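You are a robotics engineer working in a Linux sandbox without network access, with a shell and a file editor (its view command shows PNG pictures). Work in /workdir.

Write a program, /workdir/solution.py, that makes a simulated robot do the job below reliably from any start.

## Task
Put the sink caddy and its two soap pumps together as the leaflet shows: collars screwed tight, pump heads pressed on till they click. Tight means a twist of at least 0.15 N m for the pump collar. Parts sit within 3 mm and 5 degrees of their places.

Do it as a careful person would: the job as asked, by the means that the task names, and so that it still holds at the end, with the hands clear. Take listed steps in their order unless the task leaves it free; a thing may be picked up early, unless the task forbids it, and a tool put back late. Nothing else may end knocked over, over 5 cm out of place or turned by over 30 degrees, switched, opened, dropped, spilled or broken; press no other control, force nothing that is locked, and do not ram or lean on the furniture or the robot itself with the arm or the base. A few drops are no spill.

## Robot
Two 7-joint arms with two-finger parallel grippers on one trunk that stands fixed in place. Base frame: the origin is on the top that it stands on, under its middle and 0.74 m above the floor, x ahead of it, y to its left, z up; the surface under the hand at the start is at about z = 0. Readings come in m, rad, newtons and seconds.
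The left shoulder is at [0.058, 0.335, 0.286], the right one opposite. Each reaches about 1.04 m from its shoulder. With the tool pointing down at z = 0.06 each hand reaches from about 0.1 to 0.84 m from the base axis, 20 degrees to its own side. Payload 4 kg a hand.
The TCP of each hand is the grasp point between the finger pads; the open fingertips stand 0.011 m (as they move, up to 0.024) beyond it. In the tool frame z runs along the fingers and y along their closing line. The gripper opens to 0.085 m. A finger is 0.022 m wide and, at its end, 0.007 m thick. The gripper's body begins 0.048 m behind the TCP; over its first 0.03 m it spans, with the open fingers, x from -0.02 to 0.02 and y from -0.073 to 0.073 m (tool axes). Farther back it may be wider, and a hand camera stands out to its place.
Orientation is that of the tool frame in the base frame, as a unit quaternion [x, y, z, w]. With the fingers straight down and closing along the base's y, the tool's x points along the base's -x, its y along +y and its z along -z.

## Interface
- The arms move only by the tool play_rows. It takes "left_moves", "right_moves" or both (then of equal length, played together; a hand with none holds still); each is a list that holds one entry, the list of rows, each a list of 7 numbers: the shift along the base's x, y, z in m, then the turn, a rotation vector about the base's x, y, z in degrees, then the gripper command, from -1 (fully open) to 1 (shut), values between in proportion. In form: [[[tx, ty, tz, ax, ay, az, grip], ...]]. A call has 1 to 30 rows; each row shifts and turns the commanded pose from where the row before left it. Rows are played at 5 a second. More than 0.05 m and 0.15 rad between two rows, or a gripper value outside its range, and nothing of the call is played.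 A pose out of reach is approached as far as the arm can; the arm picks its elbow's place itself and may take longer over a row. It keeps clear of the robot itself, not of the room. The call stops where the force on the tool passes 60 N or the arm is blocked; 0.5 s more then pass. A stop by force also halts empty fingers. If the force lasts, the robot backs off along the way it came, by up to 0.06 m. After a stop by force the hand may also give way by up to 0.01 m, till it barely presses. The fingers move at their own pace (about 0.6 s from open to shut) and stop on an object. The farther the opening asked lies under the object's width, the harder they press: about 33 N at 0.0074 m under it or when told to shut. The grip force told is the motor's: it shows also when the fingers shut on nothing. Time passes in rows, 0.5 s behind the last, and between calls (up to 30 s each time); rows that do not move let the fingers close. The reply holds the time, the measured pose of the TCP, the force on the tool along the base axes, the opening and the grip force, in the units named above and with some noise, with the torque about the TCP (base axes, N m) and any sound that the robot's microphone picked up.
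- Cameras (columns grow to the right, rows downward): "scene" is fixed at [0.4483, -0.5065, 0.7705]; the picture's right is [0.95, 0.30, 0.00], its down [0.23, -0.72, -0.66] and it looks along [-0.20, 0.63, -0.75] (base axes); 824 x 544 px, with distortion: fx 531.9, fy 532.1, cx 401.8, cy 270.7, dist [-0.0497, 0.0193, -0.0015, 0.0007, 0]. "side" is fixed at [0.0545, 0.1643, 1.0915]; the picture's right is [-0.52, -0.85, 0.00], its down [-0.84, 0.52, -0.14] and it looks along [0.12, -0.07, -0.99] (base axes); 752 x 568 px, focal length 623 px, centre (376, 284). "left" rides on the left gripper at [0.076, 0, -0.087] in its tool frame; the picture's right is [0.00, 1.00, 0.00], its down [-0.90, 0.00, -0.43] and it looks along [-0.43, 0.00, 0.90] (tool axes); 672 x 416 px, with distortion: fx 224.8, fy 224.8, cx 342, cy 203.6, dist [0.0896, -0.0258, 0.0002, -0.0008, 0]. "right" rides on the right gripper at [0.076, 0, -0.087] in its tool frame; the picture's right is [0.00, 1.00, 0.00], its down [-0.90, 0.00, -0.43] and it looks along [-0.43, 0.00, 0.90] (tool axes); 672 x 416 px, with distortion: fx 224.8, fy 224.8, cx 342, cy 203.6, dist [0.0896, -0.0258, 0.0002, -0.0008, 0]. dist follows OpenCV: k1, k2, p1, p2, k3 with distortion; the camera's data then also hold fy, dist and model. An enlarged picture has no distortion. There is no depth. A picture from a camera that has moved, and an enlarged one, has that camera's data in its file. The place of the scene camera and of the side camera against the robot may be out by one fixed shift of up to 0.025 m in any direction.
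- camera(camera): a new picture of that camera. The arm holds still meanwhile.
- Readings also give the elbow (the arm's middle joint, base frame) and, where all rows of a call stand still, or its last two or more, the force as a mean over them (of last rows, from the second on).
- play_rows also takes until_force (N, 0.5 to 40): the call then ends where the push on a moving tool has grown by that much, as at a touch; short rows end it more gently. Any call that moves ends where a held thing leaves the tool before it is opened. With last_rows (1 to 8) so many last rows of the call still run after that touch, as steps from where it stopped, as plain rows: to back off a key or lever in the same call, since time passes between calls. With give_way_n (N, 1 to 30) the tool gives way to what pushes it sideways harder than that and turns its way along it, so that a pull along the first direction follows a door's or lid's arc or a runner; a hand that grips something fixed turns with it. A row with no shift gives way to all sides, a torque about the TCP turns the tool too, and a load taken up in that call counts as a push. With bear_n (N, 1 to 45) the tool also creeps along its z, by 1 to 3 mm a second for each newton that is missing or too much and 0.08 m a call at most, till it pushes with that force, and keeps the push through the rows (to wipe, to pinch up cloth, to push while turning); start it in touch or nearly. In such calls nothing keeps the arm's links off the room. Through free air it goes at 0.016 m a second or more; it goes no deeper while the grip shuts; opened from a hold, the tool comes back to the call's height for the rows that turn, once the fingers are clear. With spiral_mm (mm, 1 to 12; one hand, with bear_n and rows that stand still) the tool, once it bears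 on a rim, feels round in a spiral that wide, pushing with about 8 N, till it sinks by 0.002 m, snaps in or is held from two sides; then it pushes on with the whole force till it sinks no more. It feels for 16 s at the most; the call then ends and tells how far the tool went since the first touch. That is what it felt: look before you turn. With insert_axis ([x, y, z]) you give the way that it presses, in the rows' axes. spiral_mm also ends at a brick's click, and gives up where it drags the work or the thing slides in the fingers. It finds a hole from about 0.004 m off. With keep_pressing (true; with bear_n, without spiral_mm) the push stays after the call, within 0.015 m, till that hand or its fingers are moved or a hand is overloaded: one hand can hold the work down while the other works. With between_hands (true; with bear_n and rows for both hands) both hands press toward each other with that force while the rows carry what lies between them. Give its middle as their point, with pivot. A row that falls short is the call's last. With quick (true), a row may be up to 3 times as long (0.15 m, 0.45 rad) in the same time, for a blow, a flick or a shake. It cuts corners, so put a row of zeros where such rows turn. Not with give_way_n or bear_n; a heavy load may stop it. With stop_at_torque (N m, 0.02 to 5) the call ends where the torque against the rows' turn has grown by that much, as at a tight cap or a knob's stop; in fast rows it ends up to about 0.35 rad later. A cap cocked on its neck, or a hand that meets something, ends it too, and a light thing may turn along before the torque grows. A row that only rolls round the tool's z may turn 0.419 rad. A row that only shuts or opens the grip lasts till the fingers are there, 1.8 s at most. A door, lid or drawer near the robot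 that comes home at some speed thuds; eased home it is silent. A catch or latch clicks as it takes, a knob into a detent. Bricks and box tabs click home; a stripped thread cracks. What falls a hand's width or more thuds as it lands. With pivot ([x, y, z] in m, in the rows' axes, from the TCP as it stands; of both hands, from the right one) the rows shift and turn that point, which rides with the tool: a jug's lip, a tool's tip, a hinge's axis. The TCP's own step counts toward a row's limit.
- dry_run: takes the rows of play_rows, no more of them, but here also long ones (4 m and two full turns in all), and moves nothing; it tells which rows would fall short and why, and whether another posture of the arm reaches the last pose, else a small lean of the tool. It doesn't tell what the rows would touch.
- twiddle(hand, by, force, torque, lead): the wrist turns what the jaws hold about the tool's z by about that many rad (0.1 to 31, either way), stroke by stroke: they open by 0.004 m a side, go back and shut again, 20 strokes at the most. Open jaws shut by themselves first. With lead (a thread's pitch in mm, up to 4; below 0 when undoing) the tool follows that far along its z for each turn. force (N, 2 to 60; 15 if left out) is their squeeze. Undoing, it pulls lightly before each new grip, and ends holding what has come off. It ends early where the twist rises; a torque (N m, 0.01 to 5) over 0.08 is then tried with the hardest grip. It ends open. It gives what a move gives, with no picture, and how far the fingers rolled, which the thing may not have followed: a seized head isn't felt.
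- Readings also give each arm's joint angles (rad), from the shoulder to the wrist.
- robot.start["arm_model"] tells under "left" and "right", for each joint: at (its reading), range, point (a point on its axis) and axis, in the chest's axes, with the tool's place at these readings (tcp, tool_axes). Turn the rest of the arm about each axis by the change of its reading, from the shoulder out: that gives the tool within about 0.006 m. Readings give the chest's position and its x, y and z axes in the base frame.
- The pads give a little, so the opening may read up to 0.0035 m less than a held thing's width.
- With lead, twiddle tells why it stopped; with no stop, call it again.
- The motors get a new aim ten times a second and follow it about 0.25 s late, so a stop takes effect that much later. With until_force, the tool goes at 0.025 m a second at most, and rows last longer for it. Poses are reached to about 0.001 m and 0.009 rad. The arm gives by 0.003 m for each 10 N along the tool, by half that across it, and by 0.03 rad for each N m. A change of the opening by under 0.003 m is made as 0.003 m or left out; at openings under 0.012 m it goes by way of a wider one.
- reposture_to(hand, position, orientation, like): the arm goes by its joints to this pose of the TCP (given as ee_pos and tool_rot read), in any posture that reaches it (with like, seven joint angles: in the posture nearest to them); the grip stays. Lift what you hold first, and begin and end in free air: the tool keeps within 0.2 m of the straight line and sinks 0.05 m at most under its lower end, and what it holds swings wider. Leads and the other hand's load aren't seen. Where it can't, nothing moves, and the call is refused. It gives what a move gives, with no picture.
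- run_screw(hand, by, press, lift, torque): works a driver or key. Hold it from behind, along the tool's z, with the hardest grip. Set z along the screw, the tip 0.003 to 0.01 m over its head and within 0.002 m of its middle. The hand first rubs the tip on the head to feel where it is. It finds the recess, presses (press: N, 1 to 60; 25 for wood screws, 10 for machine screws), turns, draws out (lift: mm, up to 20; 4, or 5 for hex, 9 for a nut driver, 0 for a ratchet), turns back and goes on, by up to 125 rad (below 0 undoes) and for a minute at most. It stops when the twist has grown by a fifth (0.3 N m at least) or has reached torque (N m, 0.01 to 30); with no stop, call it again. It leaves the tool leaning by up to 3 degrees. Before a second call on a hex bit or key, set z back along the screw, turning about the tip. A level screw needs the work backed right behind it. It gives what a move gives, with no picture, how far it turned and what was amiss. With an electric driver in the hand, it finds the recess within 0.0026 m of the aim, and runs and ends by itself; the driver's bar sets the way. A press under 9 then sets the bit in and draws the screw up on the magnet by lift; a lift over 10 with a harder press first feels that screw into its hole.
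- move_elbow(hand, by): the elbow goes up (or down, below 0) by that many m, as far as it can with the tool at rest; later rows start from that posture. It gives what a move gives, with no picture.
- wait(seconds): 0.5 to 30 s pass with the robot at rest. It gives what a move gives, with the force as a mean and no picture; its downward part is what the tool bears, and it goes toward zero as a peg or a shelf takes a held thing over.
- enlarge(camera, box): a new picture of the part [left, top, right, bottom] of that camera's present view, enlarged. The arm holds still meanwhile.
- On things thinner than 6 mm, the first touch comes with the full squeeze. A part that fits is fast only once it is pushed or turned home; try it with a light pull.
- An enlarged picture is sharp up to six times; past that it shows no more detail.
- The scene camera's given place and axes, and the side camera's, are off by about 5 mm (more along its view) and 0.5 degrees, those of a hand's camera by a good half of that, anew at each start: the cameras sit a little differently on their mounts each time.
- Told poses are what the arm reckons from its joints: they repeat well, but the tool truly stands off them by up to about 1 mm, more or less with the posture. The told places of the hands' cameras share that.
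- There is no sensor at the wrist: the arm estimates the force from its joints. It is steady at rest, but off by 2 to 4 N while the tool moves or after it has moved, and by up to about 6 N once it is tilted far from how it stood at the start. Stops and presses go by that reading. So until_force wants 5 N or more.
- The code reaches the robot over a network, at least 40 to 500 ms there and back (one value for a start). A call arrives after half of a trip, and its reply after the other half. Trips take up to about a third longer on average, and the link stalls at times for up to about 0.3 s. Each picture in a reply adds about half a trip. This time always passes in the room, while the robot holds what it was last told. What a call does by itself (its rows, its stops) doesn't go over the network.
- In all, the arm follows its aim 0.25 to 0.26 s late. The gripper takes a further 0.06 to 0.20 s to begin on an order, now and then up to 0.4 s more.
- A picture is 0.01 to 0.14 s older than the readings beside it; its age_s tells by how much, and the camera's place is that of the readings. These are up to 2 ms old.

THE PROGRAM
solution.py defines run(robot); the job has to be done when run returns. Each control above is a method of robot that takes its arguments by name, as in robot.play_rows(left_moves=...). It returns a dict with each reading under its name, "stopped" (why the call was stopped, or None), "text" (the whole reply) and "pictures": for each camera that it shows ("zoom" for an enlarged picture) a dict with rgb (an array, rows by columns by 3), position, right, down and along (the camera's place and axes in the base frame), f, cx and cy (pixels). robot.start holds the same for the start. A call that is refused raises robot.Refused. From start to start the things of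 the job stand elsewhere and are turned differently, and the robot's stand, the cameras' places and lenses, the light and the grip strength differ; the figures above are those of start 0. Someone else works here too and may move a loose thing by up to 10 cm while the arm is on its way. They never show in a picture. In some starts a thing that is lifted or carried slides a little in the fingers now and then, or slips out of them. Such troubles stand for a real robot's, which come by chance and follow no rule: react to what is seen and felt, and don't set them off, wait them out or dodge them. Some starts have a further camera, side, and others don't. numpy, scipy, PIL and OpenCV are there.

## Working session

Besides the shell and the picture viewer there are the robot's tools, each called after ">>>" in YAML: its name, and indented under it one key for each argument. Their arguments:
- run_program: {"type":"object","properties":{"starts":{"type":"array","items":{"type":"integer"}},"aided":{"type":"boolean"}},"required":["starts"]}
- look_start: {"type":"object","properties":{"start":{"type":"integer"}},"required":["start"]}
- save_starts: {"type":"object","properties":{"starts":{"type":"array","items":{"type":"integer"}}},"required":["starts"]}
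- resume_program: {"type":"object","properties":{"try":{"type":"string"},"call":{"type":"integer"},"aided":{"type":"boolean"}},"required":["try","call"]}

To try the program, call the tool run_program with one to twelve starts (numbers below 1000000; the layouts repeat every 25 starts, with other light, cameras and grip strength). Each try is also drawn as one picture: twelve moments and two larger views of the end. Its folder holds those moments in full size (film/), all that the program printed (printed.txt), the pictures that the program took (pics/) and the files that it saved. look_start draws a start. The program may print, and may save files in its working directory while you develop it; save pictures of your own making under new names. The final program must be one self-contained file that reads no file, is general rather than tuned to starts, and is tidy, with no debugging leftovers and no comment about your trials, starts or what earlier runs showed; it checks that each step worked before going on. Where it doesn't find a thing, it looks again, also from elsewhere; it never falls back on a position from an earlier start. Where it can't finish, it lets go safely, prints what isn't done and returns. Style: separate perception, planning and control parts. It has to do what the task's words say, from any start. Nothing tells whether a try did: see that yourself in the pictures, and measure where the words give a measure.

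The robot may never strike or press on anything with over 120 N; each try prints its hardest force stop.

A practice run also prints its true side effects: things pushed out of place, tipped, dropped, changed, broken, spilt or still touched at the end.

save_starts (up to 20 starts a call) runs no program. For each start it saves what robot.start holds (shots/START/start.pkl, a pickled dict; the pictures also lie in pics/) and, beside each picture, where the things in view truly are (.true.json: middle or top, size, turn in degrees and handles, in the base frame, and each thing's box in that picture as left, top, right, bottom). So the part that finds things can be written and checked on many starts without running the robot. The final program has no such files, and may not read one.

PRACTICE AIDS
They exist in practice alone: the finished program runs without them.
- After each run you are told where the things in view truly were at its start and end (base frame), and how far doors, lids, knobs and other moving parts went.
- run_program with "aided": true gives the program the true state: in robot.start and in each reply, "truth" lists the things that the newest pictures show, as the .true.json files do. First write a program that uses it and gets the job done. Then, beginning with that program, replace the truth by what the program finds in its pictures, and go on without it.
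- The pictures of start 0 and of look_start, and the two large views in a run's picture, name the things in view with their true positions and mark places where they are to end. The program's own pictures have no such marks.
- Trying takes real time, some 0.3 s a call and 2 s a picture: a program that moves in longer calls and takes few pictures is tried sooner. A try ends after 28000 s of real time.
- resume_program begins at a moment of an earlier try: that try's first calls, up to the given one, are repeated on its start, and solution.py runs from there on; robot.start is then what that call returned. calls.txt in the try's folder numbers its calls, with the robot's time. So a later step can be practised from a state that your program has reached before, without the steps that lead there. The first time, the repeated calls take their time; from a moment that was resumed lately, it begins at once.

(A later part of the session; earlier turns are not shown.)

```bash
cd /workdir; ls; ls runs | tail -20; ls runs/029_start17; cat runs/029_start17/printed.txt | tail -40; wc -l src/*.py
```

```text
camlib.py
dev
devlib.py
devlib2.py
e1.py
e2.py
e3.py
e4.py
e5.py
e6.py
e7.py
final.sh
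kin.py
lay.py
lg.sh
lq.sh
mk.sh
mont.py
pics
runs
shots
solution.py
src
start0
tmp
027_start103
027_start104
027_start105
027_start106
027_start107
028_start108
028_start109
028_start110
028_start111
028_start125
028_start126
028_start128
028_start130
029_start12
029_start13
029_start14
029_start15
029_start16
029_start17
029_start18
calls.txt
film
film.png
pics
printed.txt
solution.py
Setback: the brush is not where it was.
All steps are done.
    21 src/00_head.py
   166 src/10_geometry.py
   271 src/20_shapes.py
   108 src/30_world.py
   247 src/40_pictures.py
   287 src/45_matching.py
   176 src/47_search.py
   232 src/50_eyes.py
   488 src/60_planning.py
   182 src/62_leaflet.py
    63 src/65_views.py
   158 src/70_control.py
   292 src/73_handling.py
   275 src/75_job.py
  2966 total
```

View /workdir/runs/029_start17/film.png

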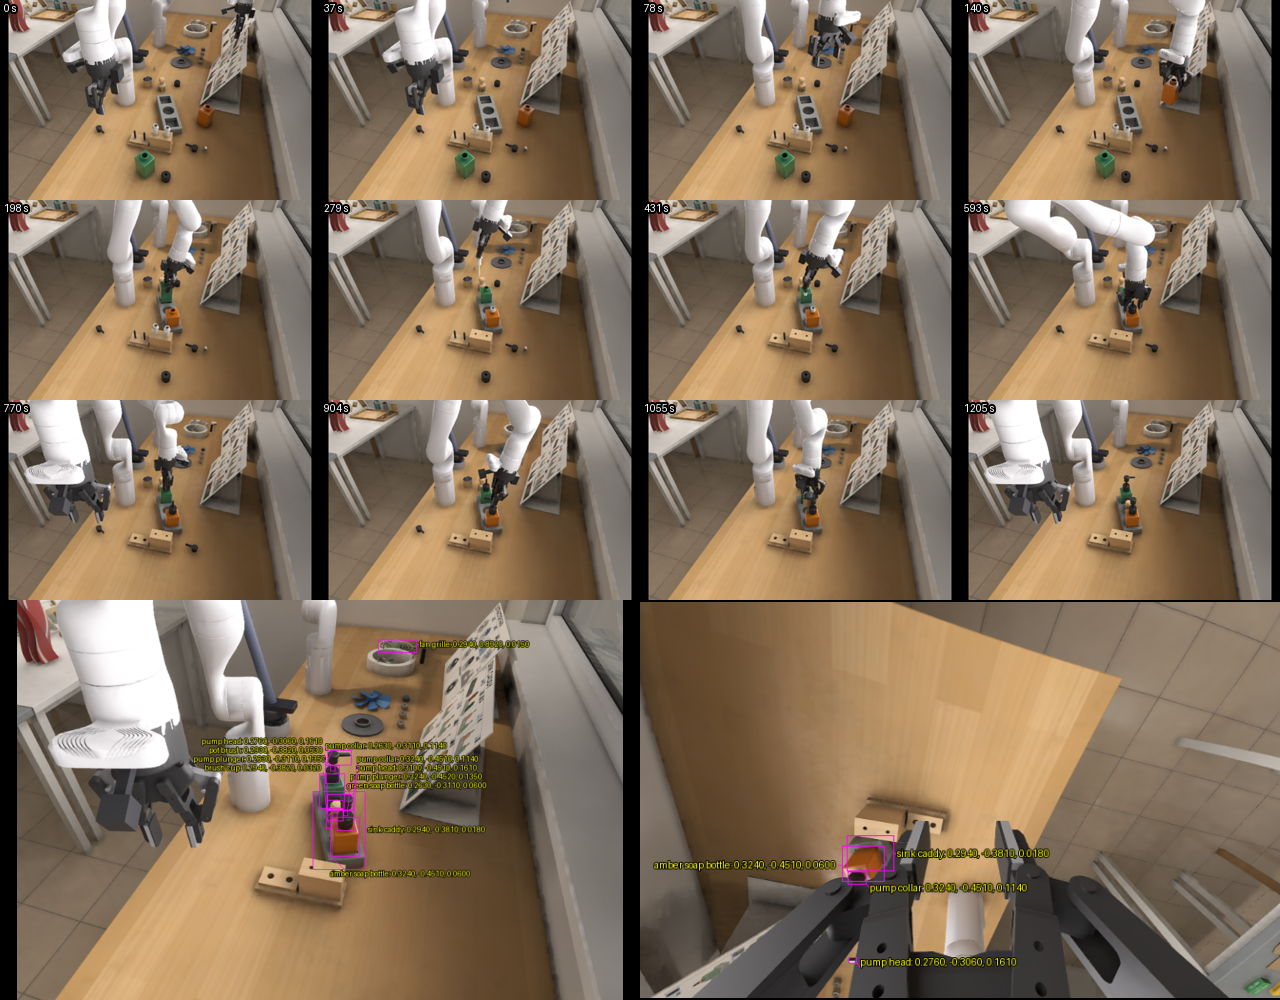

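```bash
cd /workdir; cat src/75_job.py; cat src/73_handling.py
```

```text
# ======================================================================================
# The job
# ======================================================================================

STANDING, LYING, LEANING = range(3)


class Stuck(Trouble):
    """All means of finding or taking a part have been tried once."""


class Job:
    """Works through the leaflet, checks each step, and sets right what goes wrong on the way."""

    PATIENCE = 15

    def __init__(self, robot):
        self.robot = robot
        self.arms = [Arm(robot, side) for side in ("left", "right")]
        self.world = World([arm.kinematics.shoulder for arm in self.arms], Room(), kit())
        self.planner = Planner(self.world, self.arms)
        self.eyes = Eyes(robot, self.arms, self.world)
        self.inspector = Inspector(self.eyes, self.world)
        self.hands = Handling(self.world, self.planner, self.eyes, self.inspector)
        self.survey = Survey(self.world, self.planner, self.eyes)
        self.caddy, = self.world.of_shape(CADDY)
        self.steps, self.site = leaflet(self.caddy), None

    @property
    def holder(self):
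        return next((arm for arm in self.arms if arm.held), None)

    @property
    def lost(self):
        """The parts whose place is unknown and does not follow from that of a carrier."""
        held = [arm.held for arm in self.arms]
        return [part for part in self.world.parts if not part.known and not part.carrier and part not in held]

    @property
    def caddy_is_on_site(self):
        site, pose = self.site, self.caddy.pose
        return site and math.dist(site.p, pose.p) < 0.01 and site.R[:, 0] @ pose.R[:, 0] > 0.99

    # ---- looking ----

    def look(self, arm, manner):
        """Looks, from where a hand is, for the lost parts that stand or have fallen in this or a simpler manner."""
        if not arm.held and (arm.squeeze == -1 or np.isfinite(self.planner.strain(arm, [arm.pose], WIDEST_OPENING)[0])):
            arm.set_opening(WIDEST_OPENING)
            if arm not in self.eyes.calibrated:
                self.eyes.calibrate(arm)
        scan = self.eyes.scan(arm)
        self.survey.note(scan.picture)
        for part in self.lost:
            for seat, carrier in self.seats_near(part):
                if not part.known:
                    self.inspector.look_into(arm, scan, part, seat, carrier)
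        self.inspector.look_for(arm, scan, self.lost, fallen=manner >= LYING)
        for part in self.lost if manner >= LEANING else ():
            if part.shape not in (CADDY, STAND):
                self.inspector.look_for_leaning(arm, scan, part)

    def seats_near(self, part):
        """The empty seats, each with its carrier, that are near to where a lost part last was."""
        stand, = self.world.of_shape(STAND)
        seats = [(stand.pose @ seat, stand) for shape, seat in STAND_SEATS if shape is part.shape]
        seats += [(step.seat if step.shape is COLLAR else step.home, step.carrier) for step in self.steps
                  if step.shape is part.shape is not SPRING and all(lower.part for lower in step.below)]
        taken = [other.pose.p for other in self.world.of_shape(part.shape) if other.known]
        return [(seat, carrier) for seat, carrier in seats
                if carrier.known and math.dist(seat.p[:2], part.pose.p[:2]) < 0.06 and self.world.room.field is not None
                and all(math.dist(seat.p[:2], p[:2]) > 0.01 for p in taken)]

    def look_from_elsewhere(self, interest, wanted, manner, least):
        """Takes the best new view that an arm can get to; tells whether there was one."""
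        for arm, pose in itertools.islice(self.survey.best_views(interest, wanted, least), 6):
            with contextlib.suppress(OutOfReach):
                self.hands.travel(arm, pose)
                self.look(arm, manner)
                return True
        return False

    def explore(self):
        """Finds the parts and maps what else stands around them."""
        for arm in self.arms:
            self.look(arm, STANDING)
        for wanted, manner in ((2, STANDING), (4, LYING)):
            self.inspector.begin_anew()
            while self.lost and self.look_from_elsewhere(1.0, wanted, manner, least=10 / wanted):
                pass
        if not self.world.placed:
            raise Trouble("none of the parts is to be seen")
        around_parts = ramp(self.survey.distance_from(self.world.placed), 0.28, 0.14)
        while self.look_from_elsewhere(around_parts, 2, STANDING, least=12):
            pass
        self.world.room.carve(self.world.placed)

    def sweep(self, manner, *rounds):
        """Looks for lost parts in rounds, each a reach, the looks wanted at each spot and a number of views."""
        self.survey.begin_anew()
        for reach, wanted, views in rounds:
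            self.inspector.begin_anew()
            for _ in range(views):
                interest = self.lost and np.exp(-(self.survey.distance_from(self.lost) / reach) ** 2)
                if not self.lost or not self.look_from_elsewhere(interest, wanted, manner, least=0.5):
                    break

    def search(self):
        """Looks for lost parts, first around where they last were and then all over the table."""
        self.inspector.begin_anew()
        self.look(self.planner.working or self.arms[0], LYING)
        self.sweep(LYING, (0.12, 3, 4), (0.35, 2, 5), (2.0, 2, 8))
        self.sweep(LEANING, (0.1, 6, 5), (0.3, 3, 4))
        self.world.room.carve(self.world.placed)
        self.presume_springs_seated()
        if self.lost:
            self.inspector.phantoms.clear()
            raise Stuck("not found: " + ", ".join(part.shape.name for part in self.lost))

    def presume_springs_seated(self):
        """A spring that was lost right over its barrel and is nowhere to be seen has dropped in. The plunger tells."""
        for step in self.steps:
            if step.shape is SPRING and step.guide.part and not step.part:
                for part in self.lost:
                    if part.shape is SPRING and math.dist(step.seat.p[:2], part.pose.p[:2]) < 0.02:
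                        self.world.settle(part, step.home, step.carrier)

    # ---- the steps ----

    def place_caddy(self):
        """Chooses the caddy's front, moves it if the arms cannot work well where it stands, and makes room."""
        self.put_aside()
        for arm in self.arms:
            self.planner.parking(arm)
        site = Site(self.planner)
        cost, pose = site.as_it_stands()
        for _ in range(3 * (cost > site.GOOD + 2)):
            pick, berth = site.elsewhere(cost - 1)
            if pick:
                self.hands.take(self.caddy, pick)
                self.hands.set_down(pick.arm, [berth])
                cost, pose = site.as_it_stands()
            if pick or np.isfinite(cost) or not self.clear_around(self.caddy, anyway=True):
                break
        self.world.move(self.caddy, pose)
        for move in site.clearances():
            self.shift(*move)
        self.site = pose

    def shift(self, part, pick, stop):
        """Takes a part and puts it down elsewhere on the table."""
        self.hands.take(part, pick)
        self.hands.set_down(pick.arm, itertools.chain([stop], self.planner.resting_places(part, stop.pose.p)))

    def clear_around(self, part, anyway=False):
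        """Moves a neighbour out of the hands' way to a part; tells whether there was one to move."""
        move = self.planner.clearing(part, anyway)
        if move:
            self.shift(*move)
        return bool(move)

    def push_clear(self, part):
        """Pushes a part on the table to where the hands have room; tells whether there was a way to."""
        shove = None if part.carrier else self.planner.shove(part)
        if shove:
            self.hands.push(part, *shove)
            self.search()
        return bool(shove)

    def make_room(self, part):
        return self.clear_around(part) or self.push_clear(part) or self.clear_around(part, anyway=True)

    def spares(self, step):
        """The parts that may serve for a step; one that is stuck in the step's seat has to be the one."""
        fitted = [other.part for other in self.steps]
        parts = [part for part in self.world.of_shape(step.shape) if part not in fitted]
        return [part for part in parts if part.carrier is step.carrier] or parts

    def fetch(self, step):
        """Takes a part for the step into a hand that can fit it, by way of the table if need be."""
        parts = self.spares(step)
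        for _ in range(8):
            choices = [(part, *self.planner.best_pick(part, step.berth)) for part in parts]
            part, pick, _ = min(choices, key=lambda choice: choice[2])
            if pick:
                return self.hands.take(part, pick)
            detours = ((part, *self.planner.detour(part, step.berth, self.planner.picks(part))) for part in parts)
            move = next((move for move in detours if move[1]), None)
            if move:
                self.shift(*move)
            elif not any(map(self.make_room, parts)):
                break
        self.inspector.give_up(parts[0])
        raise Stuck(f"no hand can get at the {step.name}")

    def put_aside(self):
        arm = self.holder
        if arm:
            self.hands.set_down(arm, self.planner.resting_places(arm.held, arm.pose.p))

    def perform(self, step):
        """Fits a step's part, unless it has dropped into its seat, and finishes it."""
        if self.holder and self.holder.held.shape is not step.shape:
            self.put_aside()
        step.part = step.part or next((part for part in self.spares(step) if part.carrier and step.holds(part)), None)
        if not step.part:
            if not self.holder:
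                self.fetch(step)
            try:
                self.hands.fit(self.holder, step)
            except Blocked:
                self.hands.withdraw()
                self.put_aside()
                raise
            self.hands.confirm(step)
        if step.shape is COLLAR:
            self.hands.screw(step)
            self.hands.confirm(step)
        if step.shape is HEAD and (step.overhang or not step.is_home):
            self.hands.straighten(step)
            self.hands.confirm(step)
        if not step.is_home:
            raise Trouble(f"the {step.name} is not right home")
        step.done = True

    def next_step(self):
        """Does the first step that is not done, which may be one whose part has left its seat again."""
        for step in self.steps:
            if step.part and not step.part.carrier:
                step.part, step.done = None, False
        if len(self.world.family(self.caddy)) == 1 and not self.caddy_is_on_site:
            self.place_caddy()
        self.perform(next(step for step in self.steps if not step.done))

    def persist(self, action):
        """Repeats an action until it has worked, looking first for whatever has gone astray."""
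        patience = self.PATIENCE
        while patience > 0:
            try:
                self.hands.withdraw()
                if self.lost:
                    self.search()
                return action()
            except (Trouble, self.robot.Refused) as trouble:
                print(f"Setback: {trouble}.")
                patience -= 5 if isinstance(trouble, Stuck) else 1
                if isinstance(trouble, Slipped):
                    self.arms[0].rest(2)
        raise Trouble("too many setbacks")

    def carry_out(self):
        self.explore()
        for _ in range(2 * len(self.steps)):
            if not all(step.done for step in self.steps):
                self.persist(self.next_step)

    def stand_clear(self):
        """Puts down whatever is still held and takes both hands away."""
        for action in (self.hands.withdraw, self.put_aside, self.hands.withdraw,
                       *(functools.partial(self.hands.park, arm) for arm in self.arms)):
            with contextlib.suppress(Trouble, self.robot.Refused):
                action()


def run(robot):
    job = Job(robot)
    try:
        job.carry_out()
    except Exception as trouble:
        print(f"Cannot go on: {trouble}.")
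    job.stand_clear()
    undone = [step.name for step in job.steps if not step.done]
    print("Not done: " + ", ".join(undone) if undone else "All steps are done.")


# ======================================================================================
# Control: taking, fitting and leaving parts
# ======================================================================================

class Blocked(Trouble):
    """The held part would not go into its seat."""


class Handling:
    """The robot's skills, each guided by sight and checked by touch."""

    PECKS = (0.0, 0.0, 0.0015, -0.0015, 0.003, -0.003)
    TIGHT = 0.25
    THREAD_LEAD = 3

    def __init__(self, world, planner, eyes, inspector):
        self.world, self.planner, self.eyes, self.inspector = world, planner, eyes, inspector
        self.parked, self.dock = set(), None

    # ---- getting about ----

    def travel(self, arm, goal):
        self.parked.discard(arm)
        route = self.planner.route(arm, goal)
        try:
            if route is None:
                raise OutOfReach(f"the {arm.side} arm has no free way there")
            arm.follow(route, goal)
        except OutOfReach:
            self.planner.refuse(arm, goal)
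            raise

    def park(self, arm):
        for pose in () if arm in self.parked else self.planner.parking(arm):
            with contextlib.suppress(OutOfReach):
                self.travel(arm, pose)
                self.parked.add(arm)
                self.planner.aside[arm.side] = arm.joints
                return

    def enter(self, dock):
        """Brings the hand over a dock, with the other arm out of its way."""
        self.park(self.planner.other(dock.arm))
        self.planner.working = dock.arm
        self.travel(dock.arm, dock.hover)
        self.dock = dock

    def rise_to(self, height):
        """Draws the hand out along its dock's way, slowly while it is close to the seat."""
        dock, arm = self.dock, self.dock.arm
        straight = dock.above(min(height, dock.depth)).p[2] - arm.pose.p[2]
        if straight > 0.001:
            arm.move(arm.pose.raised(straight), step=0.012)
        if height > dock.depth:
            arm.move(dock.above(height))

    def withdraw(self):
        """Brings the hand back to free air from the dock that it is at."""
        if self.dock:
            if not self.dock.arm.held and self.dock.arm.squeeze == 1:
                self.dock.arm.set_opening(self.dock.width + RELEASE_PLAY)
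            self.rise_to(self.dock.rise)
            self.dock = None

    # ---- aiming ----

    def clear_view(self, part):
        """The height over the dock from which the camera sees the part's top past the fingertips."""
        tips = self.dock.tool.apply(pad_centre(self.dock.width))[2] - 0.008
        return min(part.corners[:, 2].max() - tips + 0.012 + 0.85 * self.dock.width, self.dock.rise)

    def sight(self, part, earlier=(), **leeway):
        """Measures a part from a close picture and any earlier ones, and gives them all."""
        arm = self.dock.arm
        pictures = [*earlier, self.eyes.close(arm, part.exposed)]
        if self.inspector.measure(part, pictures, 0.0015 if any(earlier) else 0.003, **leeway) is False:
            self.planner.refuse(arm, self.dock.hover)
            self.inspector.give_up(part)
            raise Trouble(f"the {part.shape.name} is not where it was")
        return pictures

    def reach_for(self, part, dock, opening):
        """Lowers the open hand around a part."""
        arm = dock.arm
        arm.set_opening(opening)
        self.enter(dock)
        pictures = self.sight(part)
        dock.follow(part)
        arm.move(dock.above(self.clear_view(part)))
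        self.sight(part, pictures, least=0.42)
        dock.follow(part)
        over = max(part.corners[:, 2].max() - dock.tool.apply(pad_centre(dock.width))[2] + 0.016, 0.01)
        arm.settle(dock.above(over))
        if arm.feel(dock.above(min(over, dock.depth)), dock.tool, force=8, step=0.005):
            self.planner.refuse(arm, dock.tool)
            raise Trouble(f"the fingers met something beside the {part.shape.name}")

    def grip(self, part):
        dock, arm = self.dock, self.dock.arm
        arm.set_opening(0)
        if abs(arm.opening - dock.width) > 0.004:
            self.planner.refuse(arm, dock.tool)
            if arm.opening < dock.width:
                self.inspector.give_up(part)
            raise Trouble(f"the fingers did not close on the {part.shape.name}")
        arm.held, arm.in_hand = part, dock.in_hand.shifted((dock.tool.p - arm.pose.p) @ arm.pose.R * [1, 0, 1])
        arm.span, arm.sounds = dock.width, ""
        part.known, part.carrier = False, None

    def release(self, pose, carrier=None):
        part = self.dock.arm.let_go()
        self.world.settle(part, pose, carrier)
        self.dock.arm.set_opening(self.dock.width + RELEASE_PLAY)
        return part

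    # ---- taking and leaving ----

    def take(self, part, dock):
        self.reach_for(part, dock, dock.width + FINGER_PLAY)
        self.grip(part)
        self.withdraw()

    def push(self, part, dock, way):
        """Pushes a part along the table with shut fingers. It may roll, so it has to be looked for afterwards."""
        self.reach_for(part, dock, PUSHING_OPENING)
        dock.arm.feel(dock.tool.shifted(way), force=8, step=0.005)
        part.pose, dock.tool = part.pose.shifted(dock.arm.pose.p - dock.tool.p), dock.arm.pose
        self.world.lose(part)
        self.withdraw()

    def bring(self, arm, berth):
        """Carries the held part over a berth; tells whether the arm can leave it there."""
        docks = self.planner.puts(arm, arm.in_hand, arm.span, berth)
        if docks:
            self.enter(docks[0])
        return bool(docks)

    def check_hold(self, pose):
        """Aims the held part at a pose, as it sits in the fingers now. A spring's coils would mislead the fit."""
        arm = self.dock.arm
        if arm.held.shape is not SPRING:
            self.inspector.measure_held(arm)
        if arm.in_hand.R[:, 2] @ self.dock.in_hand.R[:, 2] < math.cos(0.14):
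            raise Trouble(f"the {arm.held.shape.name} has swung in the fingers")
        self.dock.reseat(pose, arm.in_hand)

    def set_down(self, arm, berths):
        """Leaves the held part on the table, at the first of the berths that the arm can reach."""
        berth = next((berth for berth in berths if self.bring(arm, berth)), None)
        if not berth:
            raise Trouble(f"there is no room to put the {arm.held.shape.name} down")
        self.check_hold(berth.pose)
        arm.move(self.dock.above(0.02), step=0.02)
        arm.feel(self.dock.above(-0.003 if berth.shape is SPRING else -0.008))
        self.release(berth.pose)
        self.withdraw()

    def aim_at(self, step):
        """Measures the step's guide from beside the held part and from right over it."""
        dock, arm, guide = self.dock, self.dock.arm, step.guide.part
        aside = dock.hover.shifted(-0.035 * heading(bearing_of(dock.tool.R @ [0.076, 0, -0.1])))
        self.rise_to(dock.rise)
        if guide.shape is not CADDY and np.isfinite(self.planner.strain(arm, [aside], arm.opening, arm.load)[0]):
            arm.move(aside)
        pictures = {part: self.sight(part) for part in dict.fromkeys([step.carrier, guide])}
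        dock.reseat(step.seat, arm.in_hand)
        arm.move(dock.above(step.depth + 0.045))
        for part, earlier in pictures.items():
            self.sight(part, earlier)
        self.check_hold(step.seat)

    def fit(self, arm, step):
        """Puts the held part into its seat, trying a little to either side where it catches."""
        if not self.bring(arm, step.berth):
            raise Blocked(f"the {step.name} cannot be fitted as it is held")
        way_in = {SPRING: self.drop_in, COLLAR: self.slip_over, HEAD: self.press_on}.get(step.shape, self.slide_in)
        for peck in self.PECKS:
            self.aim_at(step)
            self.dock.reseat(step.seat.shifted(peck * np.cross(UP, arm.pose.R[:, 1])), arm.in_hand)
            if way_in(step):
                pose = upright(arm.carried.p, self.dock.pose.yaw)
                step.part = self.release(step.home if step.shape in (SPRING, HEAD, CUP) else pose, step.carrier)
                return
        self.planner.refuse(arm, self.dock.tool)
        raise Blocked(f"the {step.name} does not go in")

    def lower(self, start, end, **touch):
        """Feels down between two heights over the seat, and gives the height at which the part has stopped."""
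        dock, arm = self.dock, self.dock.arm
        if start:
            arm.settle(dock.above(start))
        arm.feel(arm.pose.raised(dock.above(end).p[2] - arm.pose.p[2]), **touch)
        return arm.carried.p[2] - dock.pose.p[2]

    def slide_in(self, step):
        """For a part that goes in until it stands, or until the hand has no room to follow it."""
        end = 0.0 if step.sinks else -0.01
        left = self.lower(step.depth + 0.006, end, step=0.003)
        if left < -0.009 and step.shape is PLUNGER:
            for spring in self.world.family(step.carrier)[1:]:
                self.world.detach(spring)
            raise Blocked(f"there is no spring under the {step.name}")
        if left > 0.005 and step.guide.shape is CADDY:
            self.dock.arm.wiggle_in()
            left = self.lower(None, end, step=0.003)
        return left < 0.005

    def drop_in(self, step):
        """For the spring, which is let go once it is well inside the barrel; any touch means that it is not."""
        dock, arm = self.dock, self.dock.arm
        arm.settle(dock.above(step.depth + 0.014))
        return not arm.feel(dock.tool, force=5, step=0.002)

    def slip_over(self, step):
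        """For the collar: over the plunger's rod first, and then onto the bottle's neck. The thread may take
        hold there, so it is not lifted again."""
        dock, arm = self.dock, self.dock.arm
        if self.lower(step.depth + 0.006, 0.018, step=0.003) > 0.021:
            return False
        dock.reseat(Pose([*step.carrier.top[:2], dock.pose.p[2]], dock.pose.R), arm.in_hand)
        self.lower(0.012, -0.006, step=0.002)
        return True

    def press_on(self, step):
        """For the head, which goes onto the rod and is pressed till it clicks."""
        if self.lower(step.depth + 0.006, 0.0, step=0.002) > 0.0105:
            return False
        self.press_home()
        return True

    def press_home(self):
        arm = self.dock.arm
        for force in (12, 18, 26):
            if "snap" not in arm.sounds:
                arm.feel(arm.pose.raised(-0.016), force=force, step=0.001)

    # ---- finishing ----

    def confirm(self, step):
        """Looks, while drawing back, whether a part sits in its seat. A spring is out of sight there."""
        part, seen = step.part, None
        for height in () if part.shape is SPRING else (self.clear_view(part), self.dock.rise):
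            self.rise_to(height)
            seen = self.inspector.measure(part, [self.eyes.close(self.dock.arm, part.exposed)], 0.002, height=0.003)
            if seen:
                break
        self.withdraw()
        if seen is False:
            self.world.detach(part)
        if seen is False or not step.holds(part):
            step.part = None
            raise Trouble(f"the {step.name} is not in its seat")

    def straighten(self, step):
        """Takes hold of a head where it sits, sets it upright with its spout to the front, and presses it home."""
        head = step.part
        dock, _ = self.planner.best_pick(head, step.berth)
        if not dock:
            raise Trouble(f"no hand can get at the {step.name}")
        self.reach_for(head, dock, HEAD.width + FINGER_PLAY)
        arm, place = dock.arm, dock.pose.p - step.overhang * step.home.R[:, 0]
        self.grip(head)
        dock.reseat(Pose(place, turn(UP, step.home.yaw - dock.pose.yaw) @ dock.pose.R), arm.in_hand)
        arm.settle(dock.tool)
        if dock.pose.p[2] > step.home.p[2] + 0.002:
            self.press_home()
        self.release(step.home, step.carrier)

    def screw(self, step):
        """Turns a collar, stroke by stroke, until it is tight."""
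        collar = step.part
        dock, stroke = min((self.planner.stroke(arm, collar) for arm in self.planner.arms),
                           key=lambda choice: choice[0].cost + 0.3 * (choice[0].arm is not self.planner.working))
        if not np.isfinite(dock.cost):
            raise Trouble(f"no hand can turn the {step.name}")
        arm = dock.arm
        self.reach_for(collar, dock, SCREWING_OPENING)
        start = Pose([*dock.tool.p[:2], step.carrier.top[2] + fingertip(COLLAR.width)], dock.tool.R)
        turned = 0.0
        while turned < 10 * math.pi:
            rolled, stopped = arm.twist(stroke, self.TIGHT, self.THREAD_LEAD)
            turned += rolled
            if stopped:
                break
            arm.roll(-rolled)
            arm.settle(start)
        self.dock.tool = arm.pose
        if not stopped or "torque" not in stopped:
            raise Trouble(f"the {step.name} does not get tight: {stopped}")
        self.world.move(collar, collar.pose.raised(step.home.p[2] - collar.pose.p[2]))
```

```bash
cd /workdir; ls runs/029_start17/film runs/029_start17/pics | head -40; ls runs/029_start17/pics | wc -l; wc -l runs/029_start17/calls.txt; tail -150 runs/029_start17/calls.txt | cut -c1-110 | head -60; cat mont.py | head -30
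```

```text
runs/029_start17/film:
00_0s.png
01_37s.png
02_78s.png
03_140s.png
04_198s.png
05_279s.png
06_431s.png
07_593s.png
08_770s.png
09_904s.png
10_1055s.png
11_1205s.png

runs/029_start17/pics:
000_left.json
000_left.png
000_right.json
000_right.png
000_scene.json
000_scene.png
000_side.json
000_side.png
001_zoom.json
001_zoom.png
002_zoom.json
002_zoom.png
003_left.json
003_left.png
004_zoom.json
004_zoom.png
006_zoom.json
006_zoom.png
007_zoom.json
007_zoom.png
008_zoom.json
008_zoom.png
009_zoom.json
009_zoom.png
010_zoom.json
326
725 runs/029_start17/calls.txt
576 944.5 s play_rows
577 947.3 s play_rows
578 950.5 s play_rows
579 951.5 s play_rows
580 952.5 s play_rows
581 953.3 s play_rows
582 954.4 s wait
583 954.5 s enlarge
584 955.5 s play_rows
585 968.8 s play_rows
586 971.1 s play_rows
587 974.4 s reposture_to
588 978.2 s play_rows
589 981.2 s play_rows
590 985.4 s reposture_to
591 986.5 s wait
592 986.6 s enlarge
593 988.0 s play_rows
594 989.1 s wait
595 989.2 s enlarge
596 991.0 s play_rows
597 992.1 s play_rows
598 993.3 s play_rows
599 994.9 s play_rows
600 996.6 s play_rows
601 997.5 s play_rows
602 999.2 s play_rows
603 1002.1 s play_rows
604 1003.2 s wait
605 1003.3 s enlarge
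606 1005.2 s play_rows
607 1008.1 s play_rows
608 1009.1 s play_rows
609 1009.9 s play_rows
610 1011.5 s play_rows
611 1013.9 s play_rows
612 1016.2 s play_rows
613 1019.6 s reposture_to
614 1023.3 s play_rows
615 1026.1 s play_rows
616 1028.6 s play_rows
617 1031.5 s reposture_to
618 1032.6 s wait
619 1032.7 s enlarge
620 1034.1 s play_rows
621 1035.2 s wait
622 1035.3 s enlarge
623 1037.0 s play_rows
624 1038.2 s play_rows
625 1039.4 s play_rows
626 1041.0 s play_rows
627 1042.7 s play_rows
628 1043.5 s play_rows
629 1045.3 s play_rows
630 1047.8 s play_rows
631 1050.6 s play_rows
632 1051.4 s play_rows
633 1052.5 s wait
634 1052.6 s enlarge
635 1053.8 s play_rows
import sys, cv2, numpy as np
def mont(ims, cols, out, scale=1.0, labels=None):
    ims=[cv2.imread(i) if isinstance(i,str) else i for i in ims]
    ims=[cv2.resize(i,None,fx=scale,fy=scale,interpolation=cv2.INTER_AREA if scale<1 else cv2.INTER_CUBIC) for i in ims]
    h=max(i.shape[0] for i in ims); w=max(i.shape[1] for i in ims)
    rows=(len(ims)+cols-1)//cols
    o=np.zeros((rows*h,cols*w,3),np.uint8)
    for k,i in enumerate(ims):
        i=i.copy()
        if labels: cv2.putText(i,str(labels[k]),(4,16),0,0.5,(0,255,255),1)
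        o[k//cols*h:k//cols*h+i.shape[0],k%cols*w:k%cols*w+i.shape[1]]=i
    cv2.imwrite(out,o)
if __name__=='__main__':
    import os
    mont(sys.argv[4:],int(sys.argv[2]),sys.argv[1],float(sys.argv[3]),[os.path.basename(a) for a in sys.argv[4:]])
```

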